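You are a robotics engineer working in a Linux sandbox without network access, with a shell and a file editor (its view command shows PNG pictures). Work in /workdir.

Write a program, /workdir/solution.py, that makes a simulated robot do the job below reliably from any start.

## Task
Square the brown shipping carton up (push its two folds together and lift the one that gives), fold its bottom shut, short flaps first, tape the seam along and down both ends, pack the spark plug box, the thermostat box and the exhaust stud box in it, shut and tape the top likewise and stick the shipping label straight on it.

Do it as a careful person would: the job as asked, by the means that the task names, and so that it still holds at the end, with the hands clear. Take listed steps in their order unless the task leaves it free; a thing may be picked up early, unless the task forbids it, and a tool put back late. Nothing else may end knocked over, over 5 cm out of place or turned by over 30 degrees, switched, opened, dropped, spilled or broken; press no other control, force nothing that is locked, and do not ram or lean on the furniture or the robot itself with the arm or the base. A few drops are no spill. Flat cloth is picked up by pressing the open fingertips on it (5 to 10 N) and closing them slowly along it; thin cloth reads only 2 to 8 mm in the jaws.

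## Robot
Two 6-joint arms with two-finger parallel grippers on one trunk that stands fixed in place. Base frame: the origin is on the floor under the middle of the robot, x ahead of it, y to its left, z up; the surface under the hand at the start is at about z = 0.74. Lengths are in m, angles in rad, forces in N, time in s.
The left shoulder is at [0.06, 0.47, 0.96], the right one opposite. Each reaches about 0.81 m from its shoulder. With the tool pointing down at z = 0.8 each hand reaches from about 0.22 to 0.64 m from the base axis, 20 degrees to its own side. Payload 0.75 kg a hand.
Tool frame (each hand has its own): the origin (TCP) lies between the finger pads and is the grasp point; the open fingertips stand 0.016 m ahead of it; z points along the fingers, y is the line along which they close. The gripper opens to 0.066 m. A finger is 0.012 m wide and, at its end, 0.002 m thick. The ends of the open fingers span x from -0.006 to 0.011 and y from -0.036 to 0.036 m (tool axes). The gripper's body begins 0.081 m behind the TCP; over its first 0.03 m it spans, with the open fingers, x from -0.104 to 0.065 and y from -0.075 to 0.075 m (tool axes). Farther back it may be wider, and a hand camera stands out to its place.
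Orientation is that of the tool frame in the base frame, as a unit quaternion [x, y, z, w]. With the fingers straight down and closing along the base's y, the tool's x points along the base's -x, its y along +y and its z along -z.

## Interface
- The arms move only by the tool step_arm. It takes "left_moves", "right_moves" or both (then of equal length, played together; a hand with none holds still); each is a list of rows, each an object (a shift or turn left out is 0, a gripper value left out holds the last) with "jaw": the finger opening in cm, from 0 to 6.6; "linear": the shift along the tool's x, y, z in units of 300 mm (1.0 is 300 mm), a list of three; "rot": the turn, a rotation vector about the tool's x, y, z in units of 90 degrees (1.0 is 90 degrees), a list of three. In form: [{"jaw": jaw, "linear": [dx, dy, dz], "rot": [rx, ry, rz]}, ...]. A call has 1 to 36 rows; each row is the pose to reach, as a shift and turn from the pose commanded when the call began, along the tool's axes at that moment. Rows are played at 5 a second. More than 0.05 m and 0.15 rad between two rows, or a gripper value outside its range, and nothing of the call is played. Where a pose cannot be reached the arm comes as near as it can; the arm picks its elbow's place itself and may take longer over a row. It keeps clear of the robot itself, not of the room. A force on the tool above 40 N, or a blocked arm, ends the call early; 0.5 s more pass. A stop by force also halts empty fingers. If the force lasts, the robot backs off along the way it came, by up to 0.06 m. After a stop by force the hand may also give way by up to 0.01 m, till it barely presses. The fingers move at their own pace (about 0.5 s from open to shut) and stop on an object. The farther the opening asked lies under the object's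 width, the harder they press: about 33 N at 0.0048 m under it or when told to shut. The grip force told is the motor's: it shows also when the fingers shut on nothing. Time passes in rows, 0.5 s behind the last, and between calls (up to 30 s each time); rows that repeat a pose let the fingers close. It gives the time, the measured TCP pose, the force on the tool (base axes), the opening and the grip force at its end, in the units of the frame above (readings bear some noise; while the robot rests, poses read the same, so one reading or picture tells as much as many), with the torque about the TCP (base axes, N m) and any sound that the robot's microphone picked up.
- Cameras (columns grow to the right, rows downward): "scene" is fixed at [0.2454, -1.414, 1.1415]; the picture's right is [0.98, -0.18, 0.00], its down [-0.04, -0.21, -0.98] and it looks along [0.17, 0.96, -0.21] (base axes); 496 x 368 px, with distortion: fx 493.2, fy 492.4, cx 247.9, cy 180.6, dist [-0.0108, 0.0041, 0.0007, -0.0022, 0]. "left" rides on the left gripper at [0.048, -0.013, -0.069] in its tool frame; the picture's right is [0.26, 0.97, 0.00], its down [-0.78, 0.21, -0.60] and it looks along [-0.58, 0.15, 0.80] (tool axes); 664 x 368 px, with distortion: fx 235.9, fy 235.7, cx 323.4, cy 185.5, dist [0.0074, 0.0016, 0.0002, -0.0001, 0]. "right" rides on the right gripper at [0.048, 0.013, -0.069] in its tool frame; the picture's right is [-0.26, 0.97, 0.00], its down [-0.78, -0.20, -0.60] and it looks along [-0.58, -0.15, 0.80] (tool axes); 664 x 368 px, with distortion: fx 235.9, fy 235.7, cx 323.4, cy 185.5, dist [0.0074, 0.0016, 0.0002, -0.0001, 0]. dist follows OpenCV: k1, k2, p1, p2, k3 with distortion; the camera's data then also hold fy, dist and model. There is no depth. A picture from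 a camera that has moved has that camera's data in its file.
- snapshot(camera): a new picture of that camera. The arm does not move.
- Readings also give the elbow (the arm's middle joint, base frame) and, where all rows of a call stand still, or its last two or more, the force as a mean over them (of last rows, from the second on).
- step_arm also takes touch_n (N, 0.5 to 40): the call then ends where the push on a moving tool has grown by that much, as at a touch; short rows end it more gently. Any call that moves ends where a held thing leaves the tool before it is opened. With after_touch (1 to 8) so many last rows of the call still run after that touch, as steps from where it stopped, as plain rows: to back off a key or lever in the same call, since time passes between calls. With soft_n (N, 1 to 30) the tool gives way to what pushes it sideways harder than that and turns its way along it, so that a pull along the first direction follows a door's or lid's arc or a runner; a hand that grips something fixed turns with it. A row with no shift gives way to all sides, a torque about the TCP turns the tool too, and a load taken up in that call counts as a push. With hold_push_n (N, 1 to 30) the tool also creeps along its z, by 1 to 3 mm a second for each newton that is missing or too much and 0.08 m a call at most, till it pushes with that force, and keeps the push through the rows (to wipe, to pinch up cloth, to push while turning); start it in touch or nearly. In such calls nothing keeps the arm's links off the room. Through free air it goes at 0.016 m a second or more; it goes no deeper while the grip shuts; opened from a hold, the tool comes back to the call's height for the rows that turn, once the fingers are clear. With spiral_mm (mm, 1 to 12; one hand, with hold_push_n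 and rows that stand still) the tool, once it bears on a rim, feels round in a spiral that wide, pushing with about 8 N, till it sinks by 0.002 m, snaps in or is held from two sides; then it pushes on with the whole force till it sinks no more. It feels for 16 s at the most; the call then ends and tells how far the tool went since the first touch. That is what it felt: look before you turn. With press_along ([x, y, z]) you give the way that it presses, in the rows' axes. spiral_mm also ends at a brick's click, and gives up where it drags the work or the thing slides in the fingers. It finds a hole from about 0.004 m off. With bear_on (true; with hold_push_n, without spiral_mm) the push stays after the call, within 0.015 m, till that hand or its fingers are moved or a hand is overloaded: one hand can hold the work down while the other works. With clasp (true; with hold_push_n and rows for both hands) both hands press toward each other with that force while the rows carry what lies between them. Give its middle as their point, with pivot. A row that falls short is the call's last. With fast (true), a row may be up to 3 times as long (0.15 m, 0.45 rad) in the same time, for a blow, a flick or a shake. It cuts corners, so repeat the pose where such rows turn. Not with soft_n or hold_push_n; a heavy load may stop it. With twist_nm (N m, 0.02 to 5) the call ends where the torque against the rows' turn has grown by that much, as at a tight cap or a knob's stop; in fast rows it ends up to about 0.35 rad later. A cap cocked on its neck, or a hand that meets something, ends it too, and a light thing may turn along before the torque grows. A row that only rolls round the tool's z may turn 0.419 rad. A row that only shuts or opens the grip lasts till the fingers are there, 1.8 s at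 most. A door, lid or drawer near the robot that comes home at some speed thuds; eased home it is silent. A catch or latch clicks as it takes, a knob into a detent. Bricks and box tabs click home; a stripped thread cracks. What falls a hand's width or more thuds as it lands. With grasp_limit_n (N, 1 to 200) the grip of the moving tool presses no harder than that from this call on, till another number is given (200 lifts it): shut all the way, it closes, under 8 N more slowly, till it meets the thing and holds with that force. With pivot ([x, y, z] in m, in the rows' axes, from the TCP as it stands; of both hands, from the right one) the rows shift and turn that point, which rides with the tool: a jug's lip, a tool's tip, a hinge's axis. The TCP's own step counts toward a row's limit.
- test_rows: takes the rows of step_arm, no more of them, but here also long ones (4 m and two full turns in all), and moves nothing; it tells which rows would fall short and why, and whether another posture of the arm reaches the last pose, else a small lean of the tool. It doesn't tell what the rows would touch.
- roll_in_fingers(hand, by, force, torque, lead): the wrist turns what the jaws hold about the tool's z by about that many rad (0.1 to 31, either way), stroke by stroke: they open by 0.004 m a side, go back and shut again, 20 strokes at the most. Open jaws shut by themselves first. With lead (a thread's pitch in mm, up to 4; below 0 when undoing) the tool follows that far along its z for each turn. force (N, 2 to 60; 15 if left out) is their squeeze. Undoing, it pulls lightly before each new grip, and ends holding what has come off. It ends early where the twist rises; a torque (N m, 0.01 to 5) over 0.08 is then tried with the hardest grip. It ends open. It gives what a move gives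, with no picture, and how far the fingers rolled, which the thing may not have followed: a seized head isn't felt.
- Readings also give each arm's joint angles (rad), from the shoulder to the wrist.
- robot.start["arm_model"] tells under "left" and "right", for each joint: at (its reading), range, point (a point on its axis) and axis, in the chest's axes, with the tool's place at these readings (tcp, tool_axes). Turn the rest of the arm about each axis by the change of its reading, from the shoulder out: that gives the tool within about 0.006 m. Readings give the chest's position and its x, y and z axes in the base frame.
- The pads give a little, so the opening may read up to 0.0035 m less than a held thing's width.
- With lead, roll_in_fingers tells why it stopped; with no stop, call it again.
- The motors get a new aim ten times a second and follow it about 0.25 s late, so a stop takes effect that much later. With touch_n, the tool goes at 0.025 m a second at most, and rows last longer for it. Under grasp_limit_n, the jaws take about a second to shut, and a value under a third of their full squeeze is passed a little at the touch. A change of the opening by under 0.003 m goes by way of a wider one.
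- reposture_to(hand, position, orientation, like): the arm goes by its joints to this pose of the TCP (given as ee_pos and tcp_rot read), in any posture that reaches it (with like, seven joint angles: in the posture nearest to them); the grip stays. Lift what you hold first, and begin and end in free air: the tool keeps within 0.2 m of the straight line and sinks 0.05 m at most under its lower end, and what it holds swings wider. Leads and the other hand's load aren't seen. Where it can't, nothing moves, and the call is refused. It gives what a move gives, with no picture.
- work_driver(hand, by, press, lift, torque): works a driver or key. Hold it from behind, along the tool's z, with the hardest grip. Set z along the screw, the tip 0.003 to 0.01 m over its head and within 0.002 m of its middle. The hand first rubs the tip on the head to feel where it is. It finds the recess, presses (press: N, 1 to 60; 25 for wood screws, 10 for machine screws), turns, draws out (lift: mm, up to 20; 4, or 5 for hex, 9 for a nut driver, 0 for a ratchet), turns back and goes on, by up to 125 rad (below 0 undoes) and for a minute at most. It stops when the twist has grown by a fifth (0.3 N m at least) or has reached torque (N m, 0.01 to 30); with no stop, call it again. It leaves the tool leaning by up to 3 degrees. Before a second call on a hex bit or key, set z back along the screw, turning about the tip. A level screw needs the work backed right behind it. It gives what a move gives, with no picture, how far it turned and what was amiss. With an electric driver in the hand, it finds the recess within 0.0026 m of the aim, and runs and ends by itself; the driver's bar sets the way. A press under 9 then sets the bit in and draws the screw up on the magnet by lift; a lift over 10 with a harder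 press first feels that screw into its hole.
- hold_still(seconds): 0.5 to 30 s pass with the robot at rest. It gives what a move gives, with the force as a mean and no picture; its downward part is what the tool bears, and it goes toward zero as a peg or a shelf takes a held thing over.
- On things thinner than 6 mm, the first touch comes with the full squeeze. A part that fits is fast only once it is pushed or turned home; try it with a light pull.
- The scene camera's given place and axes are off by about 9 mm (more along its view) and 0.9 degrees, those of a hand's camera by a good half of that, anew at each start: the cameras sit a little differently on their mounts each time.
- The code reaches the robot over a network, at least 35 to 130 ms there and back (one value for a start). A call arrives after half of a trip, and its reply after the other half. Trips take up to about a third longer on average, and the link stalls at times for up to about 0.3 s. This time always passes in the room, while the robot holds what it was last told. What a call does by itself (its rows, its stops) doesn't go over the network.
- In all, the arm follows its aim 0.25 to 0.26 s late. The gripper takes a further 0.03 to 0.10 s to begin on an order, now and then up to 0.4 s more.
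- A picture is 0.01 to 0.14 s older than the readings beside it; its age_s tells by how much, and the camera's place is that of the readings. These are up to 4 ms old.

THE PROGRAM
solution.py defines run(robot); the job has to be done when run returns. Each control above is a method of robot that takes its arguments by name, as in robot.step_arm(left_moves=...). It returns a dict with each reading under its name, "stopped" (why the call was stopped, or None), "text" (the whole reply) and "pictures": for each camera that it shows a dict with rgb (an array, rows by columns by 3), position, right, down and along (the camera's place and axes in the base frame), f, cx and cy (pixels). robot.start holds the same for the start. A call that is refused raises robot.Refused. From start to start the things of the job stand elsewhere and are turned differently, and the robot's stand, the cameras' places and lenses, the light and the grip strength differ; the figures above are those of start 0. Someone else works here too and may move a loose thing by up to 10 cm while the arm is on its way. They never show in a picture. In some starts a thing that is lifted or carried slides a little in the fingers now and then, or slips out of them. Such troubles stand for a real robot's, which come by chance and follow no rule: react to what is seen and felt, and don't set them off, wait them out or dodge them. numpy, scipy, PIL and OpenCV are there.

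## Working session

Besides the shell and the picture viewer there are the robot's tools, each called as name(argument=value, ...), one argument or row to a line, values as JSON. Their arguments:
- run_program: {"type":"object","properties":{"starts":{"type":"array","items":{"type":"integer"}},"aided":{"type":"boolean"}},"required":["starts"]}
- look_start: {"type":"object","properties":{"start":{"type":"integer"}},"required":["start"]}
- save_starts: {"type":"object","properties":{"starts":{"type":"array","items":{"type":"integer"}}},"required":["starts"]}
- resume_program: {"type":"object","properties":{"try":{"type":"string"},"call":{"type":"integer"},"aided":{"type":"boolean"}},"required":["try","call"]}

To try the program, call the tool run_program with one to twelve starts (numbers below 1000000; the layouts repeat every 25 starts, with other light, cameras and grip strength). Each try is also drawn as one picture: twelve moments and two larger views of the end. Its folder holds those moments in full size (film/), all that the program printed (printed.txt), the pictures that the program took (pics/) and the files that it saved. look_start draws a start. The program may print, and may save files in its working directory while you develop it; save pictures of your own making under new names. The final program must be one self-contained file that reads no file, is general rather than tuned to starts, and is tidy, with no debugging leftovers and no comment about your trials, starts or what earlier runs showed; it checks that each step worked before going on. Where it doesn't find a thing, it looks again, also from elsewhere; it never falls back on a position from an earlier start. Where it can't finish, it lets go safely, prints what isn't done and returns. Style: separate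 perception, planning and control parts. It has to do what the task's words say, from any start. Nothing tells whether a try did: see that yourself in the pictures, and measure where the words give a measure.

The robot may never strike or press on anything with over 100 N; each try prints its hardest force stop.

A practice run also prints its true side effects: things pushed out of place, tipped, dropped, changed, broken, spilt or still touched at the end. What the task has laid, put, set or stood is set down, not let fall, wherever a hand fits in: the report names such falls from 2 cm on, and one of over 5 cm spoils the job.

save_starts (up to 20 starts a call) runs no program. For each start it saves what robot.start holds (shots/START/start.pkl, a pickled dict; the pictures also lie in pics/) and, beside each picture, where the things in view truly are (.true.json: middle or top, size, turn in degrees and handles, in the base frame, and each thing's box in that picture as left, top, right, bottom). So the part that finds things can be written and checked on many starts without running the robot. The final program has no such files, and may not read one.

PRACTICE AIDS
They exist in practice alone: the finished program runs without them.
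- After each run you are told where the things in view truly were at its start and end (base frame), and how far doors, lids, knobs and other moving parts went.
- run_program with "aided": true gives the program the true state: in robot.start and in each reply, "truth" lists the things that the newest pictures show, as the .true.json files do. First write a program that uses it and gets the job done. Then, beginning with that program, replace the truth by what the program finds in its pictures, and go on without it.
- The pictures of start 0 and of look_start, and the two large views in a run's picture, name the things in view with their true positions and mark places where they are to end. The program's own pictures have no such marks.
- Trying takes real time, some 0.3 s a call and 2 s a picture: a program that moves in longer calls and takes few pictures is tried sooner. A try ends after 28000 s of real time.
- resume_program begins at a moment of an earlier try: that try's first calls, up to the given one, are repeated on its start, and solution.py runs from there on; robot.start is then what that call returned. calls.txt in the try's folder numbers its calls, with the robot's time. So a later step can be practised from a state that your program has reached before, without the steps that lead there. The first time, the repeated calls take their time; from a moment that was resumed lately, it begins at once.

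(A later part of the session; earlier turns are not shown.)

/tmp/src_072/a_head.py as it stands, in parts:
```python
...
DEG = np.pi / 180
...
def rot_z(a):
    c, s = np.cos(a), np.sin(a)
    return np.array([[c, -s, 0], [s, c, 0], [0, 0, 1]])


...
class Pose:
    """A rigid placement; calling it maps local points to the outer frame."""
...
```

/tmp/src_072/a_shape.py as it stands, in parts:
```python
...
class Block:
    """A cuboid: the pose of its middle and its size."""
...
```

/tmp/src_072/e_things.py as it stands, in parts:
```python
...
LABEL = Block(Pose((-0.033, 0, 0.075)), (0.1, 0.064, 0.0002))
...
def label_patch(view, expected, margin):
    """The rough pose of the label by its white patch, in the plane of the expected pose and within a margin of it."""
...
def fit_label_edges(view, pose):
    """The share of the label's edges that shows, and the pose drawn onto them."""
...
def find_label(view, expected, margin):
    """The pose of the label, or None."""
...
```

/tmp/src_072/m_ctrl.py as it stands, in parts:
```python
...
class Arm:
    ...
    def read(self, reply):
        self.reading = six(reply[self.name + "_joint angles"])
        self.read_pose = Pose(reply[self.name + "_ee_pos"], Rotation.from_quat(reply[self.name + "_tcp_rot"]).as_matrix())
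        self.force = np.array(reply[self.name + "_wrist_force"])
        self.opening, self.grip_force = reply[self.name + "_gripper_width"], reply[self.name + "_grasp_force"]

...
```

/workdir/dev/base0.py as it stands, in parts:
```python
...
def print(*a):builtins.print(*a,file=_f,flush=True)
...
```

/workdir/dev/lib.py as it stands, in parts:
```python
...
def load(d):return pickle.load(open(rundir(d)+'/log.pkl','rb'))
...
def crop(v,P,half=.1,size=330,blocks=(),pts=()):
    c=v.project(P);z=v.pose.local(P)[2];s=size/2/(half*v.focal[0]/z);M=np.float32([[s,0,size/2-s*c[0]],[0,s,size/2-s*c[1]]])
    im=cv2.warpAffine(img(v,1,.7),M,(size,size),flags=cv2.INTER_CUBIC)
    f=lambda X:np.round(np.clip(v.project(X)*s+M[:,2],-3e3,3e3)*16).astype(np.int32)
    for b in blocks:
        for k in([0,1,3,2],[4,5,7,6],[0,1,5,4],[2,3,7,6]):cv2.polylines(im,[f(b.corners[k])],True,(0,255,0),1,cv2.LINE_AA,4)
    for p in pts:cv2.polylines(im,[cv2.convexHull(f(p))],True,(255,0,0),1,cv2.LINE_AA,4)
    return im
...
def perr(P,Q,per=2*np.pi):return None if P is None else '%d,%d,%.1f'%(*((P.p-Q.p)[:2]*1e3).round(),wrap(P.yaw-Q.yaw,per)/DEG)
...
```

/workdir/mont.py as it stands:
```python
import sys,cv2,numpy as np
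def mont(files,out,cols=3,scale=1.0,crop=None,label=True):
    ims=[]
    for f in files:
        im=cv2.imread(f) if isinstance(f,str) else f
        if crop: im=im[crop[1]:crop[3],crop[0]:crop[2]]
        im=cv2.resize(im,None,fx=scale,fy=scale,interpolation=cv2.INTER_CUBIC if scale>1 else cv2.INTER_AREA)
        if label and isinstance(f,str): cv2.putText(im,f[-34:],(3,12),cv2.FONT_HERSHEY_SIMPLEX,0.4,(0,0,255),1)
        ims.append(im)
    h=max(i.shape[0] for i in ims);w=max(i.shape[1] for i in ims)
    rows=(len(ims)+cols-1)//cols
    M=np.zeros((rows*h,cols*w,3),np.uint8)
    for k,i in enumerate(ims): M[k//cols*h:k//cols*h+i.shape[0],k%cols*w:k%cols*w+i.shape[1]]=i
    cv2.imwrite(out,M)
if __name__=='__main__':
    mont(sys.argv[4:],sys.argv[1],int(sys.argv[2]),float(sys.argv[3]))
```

```bash
cd /workdir; cat src/p_job.py
```

```text
# =============================================================================
# The job
# =============================================================================

STAYS_OPEN = 50 * DEG
CREASING_TIME = 6.0
FULL_TAIL, LEAST_TAIL = 0.051, 0.033
# A picture that shows something quite unexpected can also make a fit break down.
TROUBLES = (Failure, ArithmeticError, LookupError, ValueError, cv2.error)


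class Job:
    """The steps of the job. Each looks before it acts and checks its result, so that it can be tried again."""

    def __init__(self, robot):
        self.world = World()
        self.pilot = Pilot(robot, self.world)
        self.lookout = Lookout(self.pilot, self.world)
        self.left, self.right = self.arms = self.pilot.arms
        self.squaring_station = self.folding_station = self.taping_station = None
        self.grasp = self.gun_home = self.labelling = None
        self.manoeuvres = []
        self.squeeze = 0.022
        self.jammed = self.gun_is_out = False

    def steps(self):
        closing = [("fold the short flaps", self.fold_short_flaps), ("fold the long flaps", self.fold_long_flaps),
                   ("tape the seam", self.tape_seam)]
        return [("look over the table", self.lay_out), ("square the carton up", self.square_up),
                ("stand the carton up", self.stand_up), *((f"{what} of the bottom", step) for what, step in closing),
                ("turn the carton over", self.turn_over), ("spread the top flaps", self.splay),
                *((f"pack the {name}", partial(self.pack, name)) for name in PACKING),
                *((f"{what} of the top", step) for what, step in closing), ("stick the label on", self.stick_label)]

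    def insist(self, step, tries=5):
        for left in reversed(range(tries)):
            try:
                self.put_back()
                return step()
            except TROUBLES as trouble:
                note("TROUBLE", repr(trouble)[:90], where())
                print(f"Trouble: {trouble}.")
                self.withdraw()
                if not left:
                    raise

    def withdraw(self):
        """Draw the hands away from whatever they were doing."""
        self.pilot.halt()
        self.lookout.in_doubt = True
        for arm in self.arms:
            with suppress(Failure):
                self.pilot.retreat([arm], 0.04, 0.03)

    def put_back(self):
        """Return a box or the tape gun that a failed try has left in a hand or out of its place."""
        if self.world.carried and self.grasp.arm.held_width:
            self.set_down(self.grasp.arm, self.grasp.pose)
        self.world.carried = None
        if self.gun_is_out:
            self.return_gun()

    def leave(self):
        """Set down what the hands still hold and take them clear."""
        for chore in (self.put_back, self.put_back, partial(self.pilot.begin, {})):
            try:
                chore()
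            except TROUBLES:
                self.withdraw()

    # ---- making room

    def lay_out(self):
        self.lookout.survey()
        world, arms, self.gun_home = self.world, self.arms, self.world.gun
        self.taping_station, taping = plan_taping_station(arms, world.table, world.furniture)
        self.folding_station, folding = plan_folding_station(arms, world.table, world.fixtures, self.taping_station)
        self.squaring_station, squaring = plan_squaring_station(arms, world.table, world.fixtures, self.folding_station)
        self.manoeuvres = taping + folding + squaring
        probe("survey")

    def clear_table(self, manoeuvres):
        """Put aside the boxes that are in the way of these manoeuvres."""
        for _ in range(8):
            plan = plan_clearing(self.arms, self.world, manoeuvres, self.folding_station)
            if not plan:
                return
            name, grasp, place = plan
            grasp = grasp.adapted(self.lookout.goods(name))
            if grasp:
                self.take(name, grasp)
                self.set_down(grasp.arm, place.pose @ grasp.hold)
                self.world.goods[name] = place
                probe(name)
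        raise Failure("the boxes do not stay out of the way")

    def take(self, name, grasp):
        pilot, arm = self.pilot, grasp.arm
        pilot.begin({arm: [grasp.pose + HOVER * EZ, grasp.pose]}, jaws={arm: JAW_OPEN}, within=0.003)
        seen = find_goods(name, [pilot.look(arm)], self.world.table)
        probe(name, seen)
        if seen and not grasp.adapted(seen):
            self.world.goods[name] = seen
            raise Failure(f"the {name} has been moved")
        pilot.travel({arm: grasp.pose}, SLOW, within=0.002)
        pilot.seize(arm, name, grasp.box.size[0], 0.007, JAW_OPEN)
        self.grasp, self.world.carried = grasp, name
        arm.load = Block(grasp.hold.inverse(), grasp.box.size + 0.01).spheres
        pilot.move({arm: grasp.pose + HOVER * EZ})

    def set_down(self, arm, pose, hover=HOVER * EZ, jaw=JAW_OPEN):
        """Lower a box from where it hovers until it rests on something, and let it go."""
        pilot = self.pilot
        pilot.go({arm: [pose + hover, pose]}, within=0.003)
        pilot.travel({arm: pose + 0.045 * EZ}, BRISK, within=0.002)
        for above in (0.022, 0):
            pilot.move({arm: pose + above * EZ}, SLOW)
            if arm.lag[2] < -0.01:
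                pilot.move({arm: arm.aim - (arm.lag[2] + 0.003) * EZ}, SLOW)
                break
        pilot.grip(arm, jaw)
        self.world.carried = None
        pilot.move({arm: [arm.aim @ Pose(-0.025 * EZ), pose + hover]})

    # ---- erecting the carton

    def place_flat_carton(self):
        """Slide the flat carton to where both hands can work on it; gives its pose."""
        world, pilot, flat = self.world, self.pilot, self.lookout.calibration.carton
        for _ in range(7):
            self.clear_table(self.manoeuvres + list(slidings(self.arms, world, flat, self.squaring_station)))
            flat = self.lookout.flat_carton(flat)
            shift, turn = flat.gap(self.squaring_station)
            if shift < 0.02 and turn < 5 * DEG:
                return flat
            plan = plan_sliding(self.arms, world, flat, self.squaring_station)
            pilot.begin(plan.ways, jaws=plan.jaws)
            self.lookout.confirm_carton(next(iter(plan.ways)))
            if isinstance(plan, Shifting):
                self.bear(plan, 0.008, [(1, SLOW)], rises=(0.002, 0.004))
                pilot.retreat(self.arms, 0.0, 0.05)
            else:
                arm, way = plan.arm, plan.ways[plan.arm]
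                rise = (pilot.touch_table({arm: way[1]})[0] + 0.003) * EZ
                pilot.queue({arm: way[1] + rise}, SLOW)
                pilot.queue({arm: plan.push(0) + rise}, SLOW)
                pilot.move({arm: lambda share: plan.push(share) + rise}, SLOW)
                pilot.move({arm: [plan.push(1, 0.015) + rise, way[-1]]})
            flat = plan.goal
        raise Failure("the flat carton does not slide into place")

    def square_up(self):
        carton = self.lookout.known_carton() if self.lookout.foreseen else self.world.carton
        if carton.skew < STAYS_OPEN:
            carton = self.open_carton(self.place_flat_carton() if carton.skew < 10 * DEG else flat_under(carton))
        if carton.skew < STAYS_OPEN:
            raise Failure("the carton has not stayed open")

    def open_carton(self, flat):
        """Push the folds together, lift the one that gives and bend the carton past square; gives the carton."""
        pilot, (left, right) = self.pilot, self.arms
        plan = Squaring(self.arms, flat)
        pilot.begin(plan.ways, jaws=plan.jaws)
        self.lookout.confirm_carton(left)
        self.lookout.foreseen = [opened_up := Squaring.result(flat)]
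        left_height, right_height = pilot.touch_table({left: plan.stop(0.011, 0), right: plan.push(0.014, 0)})
        pilot.queue({left: plan.stop(0.001, left_height)}, CREEP)
        pilot.move({left: plan.stop(0.001, left_height - 0.002)}, CREEP)
        pilot.travel({right: plan.push(0.008, right_height + 0.008)}, CREEP, within=0.001)
        pilot.move({right: plan.push(-0.011, right_height + 0.009)}, CREEP)
        met = flat.local(right.pose(plan.LIFTING_TIP))[0] - FLAT_HALF
        probe("state", "met", round(met, 4), round(left_height, 4), round(right_height, 4))
        felt = Squaring(self.arms, flat @ Pose((met, 0, right_height)))
        self.squeeze += 0.003
        pilot.move({right: felt.push(-self.squeeze, 0.019)}, CREEP / 2)
        probe("state", "squeezed")
        for start, end in pairwise(vec(6, 20, 45, 75, 94) * DEG):
            pilot.move({left: plan.stop(0.001, left_height + 0.002 * min(1.5, end) - 0.001, end),
                        right: span(partial(felt.lift, squeeze=self.squeeze), start, end)}, SLOW)
            probe("state", "lift")
        pilot.queue({right: span(lambda lean: felt.lift(94 * DEG, lean=lean), 0, 31 * DEG)}, SLOW)
        pilot.move({right: felt.bend(0)}, CREEP)
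        pilot.queue({left: plan.ways[left][-1]})
        for stage in range(5):
            pilot.move({right: span(felt.bend, stage, stage + 1)}, SLOW)
            probe("state", "bend")
        pilot.retreat([right], 0.0, 0.06)
        return self.lookout.carton(opened_up)

    def stand_up(self):
        pilot, carton = self.pilot, self.lookout.known_carton()
        if carton.upright:
            return
        plan = plan_standing(self.arms, self.world.things, carton, self.folding_station)
        arm, way = plan.arm, plan.ways[plan.arm]
        pilot.begin(plan.ways, jaws=plan.jaws)
        self.lookout.confirm_carton(arm)
        pilot.travel({arm: way[1]}, SLOW, within=0.002)
        pilot.queue({arm: plan.hold(0)}, SLOW, jaws={arm: 0.012})
        pilot.seize(arm, "flap", BOARD, 0.0025, plan.jaws[arm])
        probe("state", "pinched", arm.name, arm.opening)
        self.lookout.foreseen = plan.cartons[-1:]
        try:
            pilot.move({arm: plan.hold})
            pilot.move({arm: plan.hold(1) - (plan.LIFT + 0.001) * EZ}, CREEP)
            probe("state", "stood")
        finally:
            pilot.grip(arm, 0.04)
        pilot.move({arm: way[-1]})
        if not self.lookout.carton(plan.cartons[-1]).upright:
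            raise Failure("the carton does not stand")

    # ---- moving it between the hands

    def bear(self, plan, squeeze, legs, rises=()):
        """Clasp the carton, take it through the plan's stages, each leg at its speed, and let go.
        Fingertips that start on the table first rise off it, where they would jam."""
        gap, start = self.pilot.clasp(plan, squeeze), 0
        rises = {arm: (rise - min(0, arm.lag[2])) * EZ for arm, rise in zip(self.arms, rises)}

        def pose(arm, stage):
            return plan.clasp(arm, stage, gap) + rises.get(arm, 0)
        probe("state", "clasped", round(gap, 4))
        self.pilot.queue({arm: pose(arm, 0) for arm in rises}, CREEP)
        for end, speed in legs:
            self.pilot.move({arm: span(partial(pose, arm), start, end) for arm in self.arms}, speed)
            probe("state", "borne")
            start = end
        self.pilot.move({arm: plan.ways[arm][-1] + rises.get(arm, 0) for arm in self.arms}, SLOW)

    def bring_to(self, station, within=0.02, work=None):
        """Carry the upright carton to a station, unless it is there or the work can be done where it is; gives the carton."""
        for firmer in (0, 0.004, 0.007, 0.009):
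            carton = self.lookout.known_carton()
            shift, turn = station_of(carton).gap(station)
            if max(shift, 0.2 * turn) < within + firmer or work and work(self.arms, carton).merit(self.world.things) > 0.3:
                return carton
            plan = plan_carrying(self.arms, self.world.things, carton, station)
            self.pilot.begin(plan.ways, jaws=plan.jaws)
            self.lookout.confirm_carton(self.left)
            self.bear(plan, 0.016 - 0.002 * len(self.world.goods) + firmer, [(1, SLOW)])
            self.lookout.carton(plan.cartons[-1].resting())
        raise Failure("the carton does not follow the hands")

    def turn_over(self):
        if self.lookout.known_carton().flaps[1].min() > SHUT_FLAP:
            return
        carton = self.bring_to(self.taping_station, 0.012, partial(turning_over, station=self.folding_station))
        plan = plan_turning(self.arms, self.world.things, carton, self.folding_station)
        self.pilot.begin(plan.ways, jaws=plan.jaws)
        self.lookout.confirm_carton(self.left)
        self.lookout.foreseen = [turned := plan.cartons[-1].turned_over().resting()]
        self.bear(plan, 0.016, [(1, SLOW), (5, BRISK), (6, CREEP)])
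        if self.lookout.carton(turned).flaps[1].min() < SHUT_FLAP:
            raise Failure("the carton has not turned over")

    # ---- flaps

    def swing_flaps(self, plan, start, end, rounds=0):
        paths = {arm: span(partial(plan.push, arm), start, end) for arm in self.arms}
        self.pilot.press(paths, rounds) if rounds else self.pilot.move(paths, SLOW)
        probe("state", "swing", round(end / DEG))

    def reach_flaps(self, plan):
        self.pilot.begin(plan.ways, jaws=plan.jaws)
        self.lookout.confirm_carton(self.left)
        self.pilot.travel({arm: way[1] for arm, way in plan.ways.items()}, BRISK, within=0.002)
        self.pilot.queue({arm: plan.push(arm, plan.start) for arm in self.arms}, SLOW)

    def fold_short_flaps(self):
        carton = self.bring_to(self.folding_station, 0.03, ShortFolding)
        plan = ShortFolding(self.arms, carton)
        self.reach_flaps(plan)
        self.swing_flaps(plan, 0, np.pi / 2, 2)
        self.swing_flaps(plan, np.pi / 2, plan.OVERBEND, 2)
        self.pilot.pause(CREASING_TIME)
        self.swing_flaps(plan, plan.OVERBEND, 70 * DEG)
        self.pilot.retreat(self.arms, 0.06, 0.0)
        squared = Carton(carton.pose, np.pi / 2, carton.flaps)
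        if self.lookout.carton(squared.folded(np.pi / 2, carton.flaps[0, 0])).flaps[0, 1::2].min() < 45 * DEG:
            raise Failure("a short flap has sprung open")

    def fold_long_flaps(self):
        """They jam on a short flap that has sprung up a little; the next try then folds the short ones again."""
        if self.jammed and self.lookout.known_carton().flaps[0, ::2].max() < 20 * DEG:
            self.fold_short_flaps()
        carton = self.bring_to(self.folding_station, 0.03)
        plan = LongFolding(self.arms, carton)
        self.reach_flaps(plan)
        self.swing_flaps(plan, plan.start, 0)
        self.jammed = True
        self.swing_flaps(plan, 0, 100 * DEG)
        self.jammed = False
        self.pilot.pause(CREASING_TIME)
        self.swing_flaps(plan, 100 * DEG, 40 * DEG)
        self.pilot.retreat(self.arms, 0.0, 0.04)
        if self.lookout.carton(carton.folded(np.pi / 2, 48 * DEG)).flaps[0].min() < 30 * DEG:
            raise Failure("a long flap has sprung open")

    def splay(self):
        carton = self.bring_to(self.folding_station)
        plan = Splaying(self.arms, carton)
        self.reach_flaps(plan)
        self.swing_flaps(plan, 0, plan.OVERBEND, 1)
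        self.swing_flaps(plan, plan.OVERBEND, -30 * DEG)
        self.pilot.retreat(self.arms, 0.0, 0.05)
        if self.lookout.carton(carton.folded(0, plan.REST)).flaps[0, ::2].max() > -35 * DEG:
            raise Failure("a long flap has not stayed out")

    # ---- packing

    def pack(self, name):
        world, lookout = self.world, self.lookout
        if not (lookout.in_doubt and lookout.packed(name)):
            self.put_in(name, self.bring_to(self.folding_station, 0.035))
            if not lookout.packed(name):
                raise Failure(f"the {name} is not in the carton")
        probe(name, None, "packed")
        del world.goods[name]

    def put_in(self, name, carton):
        box = self.lookout.goods(name)
        plan = plan_packing(self.arms[:1], box, name, carton, self.world.obstacles(box))
        if not plan:
            self.clear_table(self.manoeuvres)
            raise Failure(f"the {name} could not be packed from where it was")
        grasp, pose = plan
        self.take(name, grasp)
        hover = carton.pose.R @ vec(0, -0.25 * PACKING[name][1], 0.16)
        self.pilot.go({grasp.arm: [pose + hover, pose]})
        self.lookout.confirm_carton(grasp.arm)
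        self.set_down(grasp.arm, pose, hover, box.size[0] + 0.008)

    # ---- taping

    def tape_seam(self):
        """A strip that leaves a gap or runs only part of the way down an end gets another laid over it."""
        if not (self.lookout.in_doubt and self.lookout.taped(FULL_TAIL)):
            self.lay_strip()
            if not self.lookout.taped(FULL_TAIL):
                self.lay_strip()
                if not self.lookout.taped(LEAST_TAIL):
                    raise Failure("the tape does not cover the seam and both ends")

    def lay_strip(self):
        plan = Taping(self.arms, self.bring_to(self.taping_station, 0.015))
        gun = self.lookout.gun()
        self.take_gun(gun, plan.postures[self.right][1])
        if gun_offset(gun, self.gun_home) > 0.04:  # somebody has given it a new place
            self.gun_home = gun
        self.pilot.go({self.right: plan.ways[self.right]}, BRISK, within=0.002)
        plan = Taping(self.arms, self.world.carton, self.lookout.gun_in_hand(plan))
        self.hold_flaps(plan)
        self.anchor_tape(plan)
        self.lay_tape(plan)
        self.cut_tape(plan, self.lay_tail(plan))
        self.return_gun()

    def take_gun(self, gun, bend=None):
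        pilot, arm, way = self.pilot, self.right, Taping.taking(gun)
        self.gun_is_out = True
        pilot.go({arm: way}, jaws={arm: 0.044}, bend=bend)
        if not gun_lies_at(pilot.look(arm), gun):
            raise Failure("the tape gun has been moved")
        pilot.travel({arm: way[1]}, SLOW, within=0.001)
        pilot.seize(arm, "tape gun's handle", 0.022, 0.004, 0.044)
        arm.load, self.world.gun = GUN.at(Taping.GRIP.inverse()), None
        pilot.move({arm: way[1] + 0.06 * EZ}, SLOW)

    def return_gun(self):
        world, arm = self.world, self.right
        for _ in range(4):
            if arm.held_width:
                self.set_gun_down()
            gun = self.lookout.gun()
            if gun_offset(gun, self.gun_home) < 0.032:
                self.gun_is_out = False
                return
            obstacles = world.furniture + world.carton.panels()
            if gun.R[2, 2] > 0 and room(arm, Taping.taking(gun), obstacles, 0.044) > 0.007:
                self.take_gun(gun)
            else:
                self.right_gun(plan_righting(arm, obstacles, gun, self.gun_home))
        raise Failure("the tape gun is not back in its place")

    def right_gun(self, plan):
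        pilot, arm = self.pilot, self.right
        way, laying = plan.ways[arm], plan.laying.ways[arm]
        pilot.begin(plan.ways, jaws=plan.jaws, bend=plan.postures[arm][1])
        pilot.travel({arm: way[1]}, SLOW, within=0.002)
        pilot.seize(arm, "tape gun's handle", 0.026, 0.008, plan.jaws[arm])
        try:
            pilot.move({arm: way[2:]}, SLOW)
            arm.load, self.world.gun = plan.load, None
            pilot.go({arm: laying}, SLOW, within=0.002, bend=arm.bend)
            pilot.move({arm: laying[1:]}, SLOW)
            self.world.gun = self.gun_home
        finally:
            pilot.grip(arm, plan.jaws[arm])
        pilot.retreat([arm], 0.05, 0.0)

    def set_gun_down(self):
        pilot, arm, pose = self.pilot, self.right, self.gun_home @ Taping.GRIP
        pilot.begin({arm: [pose + 0.07 * EZ, pose]}, BRISK, bend=arm.bend)
        pilot.move({arm: pose + 0.04 * EZ}, SLOW)
        with suppress(Blocked):
            pilot.move({arm: pose + 0.001 * EZ}, CREEP / 2, touch_n=15)
        probe("state", "gun down", (arm.pose.p - pose.p).round(3))
        pilot.grip(arm, 0.044)
        self.world.gun = self.gun_home
        pilot.move({arm: arm.aim @ Pose(-0.05 * EZ)}, SLOW)

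    def hold_flaps(self, plan):
        pilot, arm = self.pilot, self.left
        pilot.go({arm: plan.ways[arm]}, within=0.002)
        self.lookout.confirm_carton(arm)
        pilot.move({arm: plan.hold_flaps(0)}, SLOW)
        pilot.grip(arm, 0.04)
        pilot.move({arm: plan.hold_flaps(plan.FIRMLY)}, CREEP)
        probe("state", "holding")
        self.world.carton = self.world.carton.folded(np.pi / 2, np.pi / 2)

    def anchor_tape(self, plan):
        """Roll the tape's end onto the carton; once it sticks, the tape is heard to rip off its roll."""
        pilot, arm = self.pilot, self.right
        for more, rips in ((0, 2), (3, 2), (5, 1), (6, 1)):
            pilot.travel({arm: plan.roller(*plan.READY)}, SLOW, within=0.002)
            plan.swing += self.lookout.roller(plan)
            pilot.travel({arm: [plan.roller(*plan.OFF_THE_WALL), plan.roller(*plan.START)]}, SLOW, within=0.002)
            self.roll(plan, [plan.PRESSED], twist := -self.wall_twist - more)
            pilot.heard = ""
            self.roll(plan, [plan.UP], twist)
            if pilot.heard.count("rip") >= rips:
                self.roll(plan, [plan.PAST_THE_EDGE], twist)
                return
        raise Failure("the tape's end does not stick")

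    def lay_tape(self, plan):
        """Roll the tape along the seam, steering by sight for as long as the left hand is ahead of the roller.
        Where the roller meets the top tells how far it is from the hand."""
        self.roll(plan, plan.ONTO_THE_TOP[:1], twist := plan.pried)
        plan.swing += self.lookout.roller(plan)
        height = self.roll(plan, plan.ONTO_THE_TOP[1:], twist)
        plan.grip -= np.clip(height - plan.ON_THE_TOP, -8, 14) / 1000 * EX
        for station in plan.TO_THE_MIDDLE:
            plan.swing += 0.7 * self.lookout.roller(plan)
            self.roll(plan, [station], twist)
        plan.swing += 0.7 * self.lookout.roller(plan)
        self.steady_carton(plan)
        self.roll(plan, plan.TO_THE_EDGE, twist)

    def lay_tail(self, plan):
        """Roll down the far end; if the tape is not heard to unroll, again more firmly and a little aside.
        Gives the hand's twist."""
        pilot, twist = self.pilot, 2 + self.wall_twist / 2
        x, end, lean = plan.TAIL
        self.roll(plan, plan.ROUND_THE_EDGE, plan.pried)
        for firmer, aside in ((0, 0), (7, -8), (11, 16)):
            plan.swing += aside
            pilot.heard = ""
            z, height = self.meet_far_wall(plan, twist, firmer)
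            if height > plan.LOW_ON_THE_WALL:
                pilot.heard = ""
            for _ in range(3):
                z -= np.clip(height - end, 8, 20)
                height = self.roll(plan, [(x + firmer, z, lean)], twist)
                if height < end + 4:
                    break
            if "rip" in pilot.heard:
                break
        return twist

    def meet_far_wall(self, plan, twist, firmer):
        """Set the roller on the far wall, sinking all the while lest it ride up over the edge.
        Gives the height that it was sent to and the one that it has."""
        off, z, off_lean = plan.OFF_THE_FAR_WALL - (twist - plan.pried) * plan.SHIFT_BY_TWIST
        x, wanted, lean = plan.ON_THE_FAR_WALL
        for wider in (0, 14):
            height = self.roll(plan, [(off - wider, z, off_lean - wider / 2)], twist)
            z += np.clip(wanted - wider - height, -25, 15 if firmer else -5)
            height = self.roll(plan, [(x + firmer, z, lean)], twist)
            if height < plan.ON_THE_EDGE:
                break
        return z, height

    @property
    def wall_twist(self):
        """The twist that presses the roller on a wall. The fingers resist more as they are pried apart,
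        so a weak grip has to be pried farther."""
        return np.interp(self.right.grip_force, (20, 26, 33), (20, 12, 8))

    def steady_carton(self, plan):
        """Take the left hand out of the gun's way and press it on the carton's edge."""
        pilot, arm = self.pilot, self.left
        pilot.move({arm: plan.hold_flaps(0.02) @ Pose(-0.03 * EZ)})
        pilot.go(plan.steadying.ways, jaws=plan.steadying.jaws, within=0.002)
        pilot.queue({arm: plan.steady(0)}, SLOW)
        with suppress(Blocked):
            pilot.move({arm: plan.steady(plan.FIRMLY)}, CREEP)
        probe("state", "steady")

    def cut_tape(self, plan, twist):
        """Lean the gun back onto its blade until the tape is heard to snap, and take both hands off the carton."""
        pilot = self.pilot
        for stations in (plan.CUT, plan.CUT_HARDER) * 2:
            self.roll(plan, stations, twist)
            if pilot.heard.rfind("snap") > pilot.heard.rfind("rip"):
                break
        self.roll(plan, plan.AWAY[:1])
        pilot.move({self.right: plan.roller(*plan.AWAY[1])})
        pilot.move({self.left: plan.steady(0.03)})

    def roll(self, plan, stations, twist=0):
        """Take the roller through stations, steering it back onto the seam; gives its height at the end, in mm.
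        It carries on after a stop, since the tape ties the gun to the carton until it is cut."""
        arm, across = self.right, plan.top.R[:, 1]
        for station in stations:
            aside = 0.8 * np.clip(arm.lag @ across, -0.012, 0.012)
            with suppress(Blocked):
                self.pilot.move({arm: plan.within_reach(arm, *station, twist) + aside * across}, CREEP)
            if not arm.held_width:
                raise Failure("the tape gun has slipped out of the fingers")
            plan.feel(arm.opening - arm.held_width, twist)
            probe("roller", plan, (*station, twist))
        return 1000 * plan.top.local((arm.pose @ plan.hold(plan.pried).inverse()).p)[2]

    # ---- the label

    def stick_label(self):
        plan = self.labelling or self.peel_label()
        if plan.holder.loaded:
            self.aim_label(plan)
            self.lay_label(plan)
        else:
            self.pilot.begin({plan.presser: plan.ways[plan.presser]}, jaws={plan.presser: plan.jaws[plan.presser]})
            self.dab(plan, plan.WHILE_HELD)
        self.dab(plan, plan.WHEN_FREE)
        self.pilot.move({plan.presser: [plan.press(plan.WHEN_FREE[-1], 0.02), plan.ways[plan.presser][0]]})
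        if abs(self.lookout.label_on_carton(plan).yaw) > 8 * DEG:
            print("The label is on, but not straight.")

    def peel_label(self):
        """Draw the label off the feeder; gives the plan for sticking it on."""
        self.lookout.known_carton()
        pilot, carton = self.pilot, self.bring_to(plan_labelling_station(self.arms, self.world))
        label = self.lookout.label_on_feeder()
        if not label:
            raise Failure("there is no label on the feeder")
        peeling, plan = plan_labelling(self.arms, carton, label)
        arm, way = peeling.arm, peeling.ways[peeling.arm]
        pilot.begin(peeling.ways, jaws=peeling.jaws, within=0.002)
        pilot.travel({arm: way[1]}, SLOW, within=0.001)
        pilot.grip(arm, 0.0)
        self.labelling, arm.load = plan, Block(plan.hold.inverse() @ Pose(-0.02 * EZ), LABEL.size + 0.04 * EZ).spheres
        pilot.move({arm: way[2:]}, CREEP)
        return plan

    def aim_label(self, plan):
        """Bring the label over its spot, and see how it sits in the fingers."""
        self.pilot.go(plan.ways, BRISK, jaws=plan.jaws, within=0.002)
        hold = self.lookout.label_in_hand(plan)
        if not hold:
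            if self.lookout.label_on_feeder():
                self.labelling = None
                self.pilot.grip(plan.holder, JAW_OPEN)
                raise Failure("the label has stayed on the feeder")
            self.pilot.go(plan.ways, BRISK, jaws=plan.jaws, within=0.002)
        self.lookout.confirm_carton(plan.presser)
        plan.hold = hold or plan.hold

    def lay_label(self, plan):
        """Lay the label down and press its free end on; then the holder slips out from under the other."""
        pilot, holder = self.pilot, plan.holder
        pilot.travel({holder: plan.lay(-0.02, 0.065)}, SLOW, within=0.002)
        pilot.move({holder: [plan.lay(-0.022, 0.045), plan.lay(-0.031, 0.025), plan.lay(-0.035, 0.008)]}, CREEP)
        probe("state", "laid")
        pilot.travel({plan.presser: plan.press(plan.WHILE_HELD[0], 0.015)}, within=0.002)
        self.dab(plan, plan.WHILE_HELD)
        holder.let_go()
        pilot.move({holder: plan.lay(-0.035, 0.012)}, CREEP, jaws={holder: 0.008})
        pilot.queue({holder: plan.lay(-0.07, 0.016)}, CREEP)
        pilot.move({holder: plan.lay(-0.13, 0.04)})

    def dab(self, plan, places):
        """Press the fingertips on the label at each place; a stroke would drag the light carton along."""
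        arm = plan.presser
        for x in places:
            self.pilot.queue({arm: [plan.press(plan.spot.local(arm.aim(FINGERTIP))[0], 0.008), plan.press(x, 0.008)]}, SLOW)
            self.pilot.move({arm: plan.press(x, -0.007)}, CREEP)
        probe("state", "dabbed")
```

```bash
cd /workdir; sed -n '/^class Taping/,$p' src/k_moves.py
```

```text
class Taping(Manoeuvre):
    """The right hand rolls the gun up the carton's right end, along the seam and down the left end, and leans it
    back onto its blade. The left hand holds the flaps down ahead of the roller, then steadies the carton's edge.
    The roller's stations give its place along the carton and above its top, in mm, and the gun's lean in degrees.
    On a wall the handle pries the fingers apart, so there the hand also twists ahead of the gun by some degrees."""
    GRIP = tips_at(vec(-0.173, 0.035, -0.0205), pointing(0, 57 * DEG))
    READY, START = (150, 15, 22), (135, -58, 16)
    OFF_THE_WALL, PRESSED, UP, PAST_THE_EDGE = (150, -45, 20), (112, -57, 13), (109, -3, 15), (114, 14, 17)
    ONTO_THE_TOP, ON_THE_TOP = [(102, 21, 18), (90, 16, 18), (86, -2, 17)], 8
    TO_THE_MIDDLE, TO_THE_EDGE = [(50, -4, 16), (10, -4, 15)], [(-45, -4, 13), (-104, -4, 13), (-112, 14, 20)]
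    ROUND_THE_EDGE = [(-125, 15, 46), (-133, 5, 57)]
    OFF_THE_FAR_WALL, ON_THE_FAR_WALL, TAIL = (-134, -11, 62), (-117, -29, 69), (-111, -56, 69)
    ON_THE_EDGE, LOW_ON_THE_WALL, SHIFT_BY_TWIST = -10, -40, vec(1.45, 2.35, 0)
    FIRMLY = -0.042
    CUT = [(-110, -48, 55), (-110, -54, 39)]
    CUT_HARDER = [(-108, -58, 31)]
    AWAY = [(-160, -50, 42), (-160, 40, 28)]

    def __init__(self, arms, carton, grip=GRIP):
        self.top, self.grip = carton.top, grip
        self.swing = self.pried = 0
        left, right = arms
        stations = [self.READY, self.START, *self.ONTO_THE_TOP[:2], self.TO_THE_MIDDLE[1], self.TO_THE_EDGE[1],
                    (-90, -6, 45), (-140, -10, 60), *self.AWAY]
        self.ways = {left: [self.hold_flaps(0.075), self.hold_flaps(0)], right: [self.roller(*s) for s in stations]}
        self.jaws, self.cartons = {left: JAW_OPEN, right: 0.022}, [carton]
        self.steadying = Manoeuvre({left: [self.steady(0.02), self.steady(0)]}, {left: SHUT})

    @classmethod
    def taking(cls, gun):
        return [gun @ cls.GRIP @ Pose(-0.06 * EZ), gun @ cls.GRIP]

    def within_reach(self, arm, x, z, lean, twist):
        """The pose for a station, or the nearest that leaves the arm some play."""
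        x += next((less for less in range(0, 60, 3) if not arm.chain.stretched_by(self.roller(x + less, z, lean))), 0)
        lean -= next((less for less in range(12) if not arm.chain.crowded_by(self.roller(x, z, lean - less))), 12)
        poses = [self.roller(x, z, lean, twist - less) for less in range(12)]
        return next((pose for pose in poses if arm.chain.solve(pose, arm.bend) is not None), poses[0])

    def roller(self, x, z, lean, twist=0):
        """The tool's pose for a station. It allows for how the arm gives under its push and under the gun's weight."""
        gun = Pose(vec(x, np.interp(x, (-130, 10, 90), (6, 3, 0)), z) / 1000, axes(-EY, x=-EZ) @ rot_z(lean * DEG))
        return self.top @ gun @ self.hold(twist, np.interp(lean, (22, 50), (0, -9)))

    def hold(self, twist=0, swing=0):
        """The tool's pose in the gun's frame; a swing of the gun between the pads is given in mm at the roller."""
        swung = GUN_NECK @ Pose(R=rot_y((self.swing + swing) / 1000 / GUN_NECK.p[0])) @ GUN_NECK.inverse()
        return swung @ self.grip @ Pose(R=rot_z(-twist * DEG))

    def feel(self, widening, twist):
        """Reckon from the fingers' opening by how many degrees the gun has turned between them.
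        The near wall and the tape's pull turn it backward, and only the far wall forward."""
        turn = max(0, 5700 * widening)
        self.pried = turn if self.pried > 0 or twist > 0 and turn > 1 - self.pried else -turn

    def hold_flaps(self, height):
        R = pointing(0, 42 * DEG)
        return self.top @ Pose(vec(-0.06, 0, height) - R @ vec(0.011, 0, 0.016), R)

    def steady(self, height):
        return self.top @ tips_at(vec(-0.07, 0.062, height), pointing(-40 * DEG, 30 * DEG, np.pi))


class Righting(Manoeuvre):
    """A hand takes the fallen tape gun by the rear of its handle and lifts it until it hangs from the fingers. Laying
    then drags its nose over the table, so that it trips and comes to lie right way up. dips are the tool's when it
    takes the gun, when it begins to drag it and when it has laid it down."""
    DRAG = (0.275, 0.165, 0.105, 0.045, 0, 0)
    SINK = (-0.018, 0, 0.008, 0.03, 0.065, 0.13)

    def __init__(self, arm, gun, goal, x, lean, roll, dips):
        point, hanging = vec(x, GUN_NECK.p[1], 0), 0.014 - x - GUN_HEIGHT
        take = Pose(gun(point), rot_z(gun.yaw) @ rot_x(lean) @ pointing(0, dips[0], roll))
        nearer = take.toward(rest_pose(arm.chain), 0.4).p
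        hung = Pose((*nearer[:2], take.p[2] + hanging + 0.04), pointing(gun.yaw, (dips[0] + np.pi / 2) / 2, roll))
        roll += np.pi * (gun.R[2, 2] * goal.R[2, 2] < 0)
        lay = [Pose(goal(point + ahead * EX) + (hanging - sink) * EZ, pointing(goal.yaw, np.interp(sink, (0.03, hanging), dips[1:]), roll))
               for ahead, sink in [*zip(self.DRAG, self.SINK), (0, hanging)]]
        self.ways, self.jaws = {arm: [take @ Pose(-0.06 * EZ), take, take + 0.06 * EZ, hung]}, {arm: 0.055}
        self.laying = Manoeuvre({arm: lay}, self.jaws)
        self.load = GUN.at(hung.inverse() @ Pose(hung.p, rot_z(gun.yaw) @ rot_y(np.pi / 2) @ rot_z(-gun.yaw) @ gun.R) @ Pose(-point))


class Peeling(Manoeuvre):
    """A hand pinches the label's free end from above and below and draws it off the feeder."""
    PINCH = Pose(-0.035 * EX)

    def __init__(self, arm, label, askew, roll):
        self.arm, self.askew, self.roll = arm, askew, roll
        pinch = tips_at(self.PINCH.p, pointing(askew, 14 * DEG, roll))
        way = [pinch - 0.045 * direction(askew, 10 * DEG)] + [pinch + vec(x, 0, z) for x, z in (
            (0, 0), (-0.01, 0.003), (-0.04, 0.01), (-0.085, 0.02), (-0.105, 0.05))]
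        self.ways, self.jaws = {arm: [label @ pose for pose in way]}, {arm: 0.03}


class Labelling(Manoeuvre):
    """The holder lays the label on a top flap, free end first, and keeps its own body beyond the carton's end.
    The presser presses the label on, from that end. hold is the holder's pose in the label's frame."""
    DROOP = Peeling.PINCH @ Pose(R=rot_y(10 * DEG)) @ Peeling.PINCH.inverse()
    WHILE_HELD, WHEN_FREE = np.linspace(0.04, 0.004, 4), np.linspace(-0.008, -0.044, 4)

    def __init__(self, peeling, presser, carton, flap, turn, dip, roll):
        self.holder, self.presser, self.pressing = peeling.arm, presser, pointing(np.pi, dip, roll)
        self.hold = tips_at(Peeling.PINCH.p, pointing(peeling.askew, 0, peeling.roll))
        self.pitch = 21 * DEG / np.cos(peeling.askew)
        self.spot = carton.top @ Pose(0.038 * flap * EY, rot_z(turn)) @ Pose(-0.055 * abs(peeling.askew) * EX)
        self.ways = {self.holder: [self.lay(-0.02, 0.085), self.lay(-0.035, 0.008), self.lay(-0.13, 0.04)],
                     presser: [self.press(0.11, 0.08), self.press(0.04, 0), self.press(-0.044, 0)]}
        self.jaws = {self.holder: 0.0, presser: 0.04}

    def lay(self, x, height):
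        return self.spot @ Pose((x, 0, height), rot_y(self.pitch)) @ Peeling.PINCH.inverse() @ self.hold

    def press(self, x, height):
        return self.spot @ tips_at(vec(x, 0, height + 0.003), self.pressing)
```

```bash
cd /workdir; cat > /tmp/c11.py <<'E'
exec(open('/workdir/dev/lib.py').read())
def note(*a):pass
D=pickle.load(open('/tmp/labels.pkl','rb'))
ims=[]
for d,k,v,E,t in D:
    P=Pose(t['centre'],rot_z((t['yaw']+90)*DEG))
    if k=='H':
        r=label_patch(v,E,.04)
        o=[]
        for s in ([r,Pose(r.p,E.R)] if r else [])+[E]:
            sh,F=fit_label_edges(v,s);o.append('%.2f %s'%(sh,perr(F,P,np.pi)))
        print(d,k,'exp',perr(E,P,np.pi),'rough',perr(r,P,np.pi),' | '.join(o))
    if (d.endswith('89') and k=='H') or (d.endswith('81') and k=='F') or (d.endswith('88') and k=='H'):
        F=find_label(v,E,.04)
        ims.append(crop(v,E.p,.09,440,[Block(F or E,LABEL.size)]))
cv2.imwrite('/tmp/v.png',np.hstack(ims[-3:]))
E
python3 /tmp/c11.py
```

```text
071_start43 H exp 4,2,0.9 rough 1,1,1.2 0.77 1,0,1.8 | 0.77 1,0,1.8 | 0.77 1,0,1.8
071_start45 H exp 1,-1,-0.6 rough 1,1,-0.3 0.72 3,0,1.6 | 0.79 2,0,1.6 | 0.79 2,0,1.6
071_start46 H exp 3,-1,-1.1 rough 1,-1,-0.1 0.79 3,-2,0.0 | 0.80 3,-2,-0.0 | 0.79 3,-2,0.0
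071_start47 H exp 3,0,-0.8 rough 2,-1,-2.5 0.75 4,-2,-0.4 | 0.60 6,-1,0.8 | 0.59 10,1,7.2
071_start48 H exp -1,-3,0.1 rough -1,2,0.0 0.83 0,1,2.1 | 0.83 0,1,2.1 | 0.82 0,1,2.1
071_start49 H exp 5,2,-0.9 rough 2,0,-1.1 0.84 2,-1,-1.1 | 0.84 2,-1,-1.1 | 0.84 2,-1,-1.1
071_start52 H exp 0,-1,-0.4 rough -1,4,1.6 0.70 1,4,1.3 | 0.69 1,4,1.4 | 0.70 0,4,1.2
071_start54 H exp -2,1,-1.7 rough -1,5,0.2 0.71 1,4,1.9 | 0.71 1,4,2.0 | 0.72 1,4,2.0
071_start57 H exp 4,-2,0.1 rough 1,0,1.0 0.72 3,-1,1.0 | 0.73 3,-1,1.0 | 0.71 3,-1,1.0
071_start62 H exp 0,1,-0.8 rough -1,2,0.8 0.76 0,1,1.1 | 0.78 0,1,1.2 | 0.75 0,1,1.1
071_start63 H exp 0,1,0.5 rough 0,1,-0.1 0.81 1,0,0.4 | 0.81 1,0,0.4 | 0.81 1,0,0.4
071_start65 H exp 4,-1,0.1 rough 4,0,0.9 0.72 5,-1,0.3 | 0.73 5,-1,0.4 | 0.74 5,-1,0.3
072_start68 H exp 4,3,0.2 rough 0,3,0.7 0.80 0,2,0.4 | 0.80 0,2,0.4 | 0.81 0,2,0.4
072_start73 H exp 2,3,-1.0 rough 2,2,0.8 0.79 2,1,1.1 | 0.79 2,1,1.1 | 0.78 3,1,1.1
072_start74 H exp 6,2,-0.0 rough 5,1,0.2 0.73 6,0,-0.6 | 0.71 5,0,-0.6 | 0.72 5,0,-0.6
072_start75 H exp 3,-1,-1.5 rough 4,-4,-1.5 0.71 4,-3,-0.8 | 0.71 4,-3,-0.9 | 0.70 4,-3,-1.0
072_start76 H exp -1,-1,-0.4 rough -2,4,0.7 0.82 -1,4,0.5 | 0.82 -1,4,0.5 | 0.81 -1,4,0.4
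072_start78 H exp 3,-2,-0.2 rough 1,0,-0.5 0.83 1,-1,-0.4 | 0.83 1,-1,-0.3 | 0.84 1,-1,-0.3
072_start80 H exp 1,-3,1.5 rough 1,-1,1.2 0.71 3,-1,1.3 | 0.72 3,-1,1.3 | 0.72 3,-1,1.3
072_start83 H exp 0,-3,1.0 rough -1,0,1.0 0.84 0,-1,1.0 | 0.83 0,-1,1.0 | 0.83 0,-1,0.9
072_start85 H exp 0,-1,-0.4 rough -1,0,-1.1 0.76 0,0,-0.5 | 0.76 0,0,-0.5 | 0.77 0,0,-0.5
072_start88 H exp 4,0,1.6 rough -2,1,0.5 0.69 1,-2,0.4 | 0.69 1,-2,0.4 | 0.54 4,1,11.5
072_start89 H exp 3,5,-0.9 rough 3,6,-0.8 0.56 11,8,4.8 | 0.56 11,8,4.9 | 0.56 11,8,4.9
```

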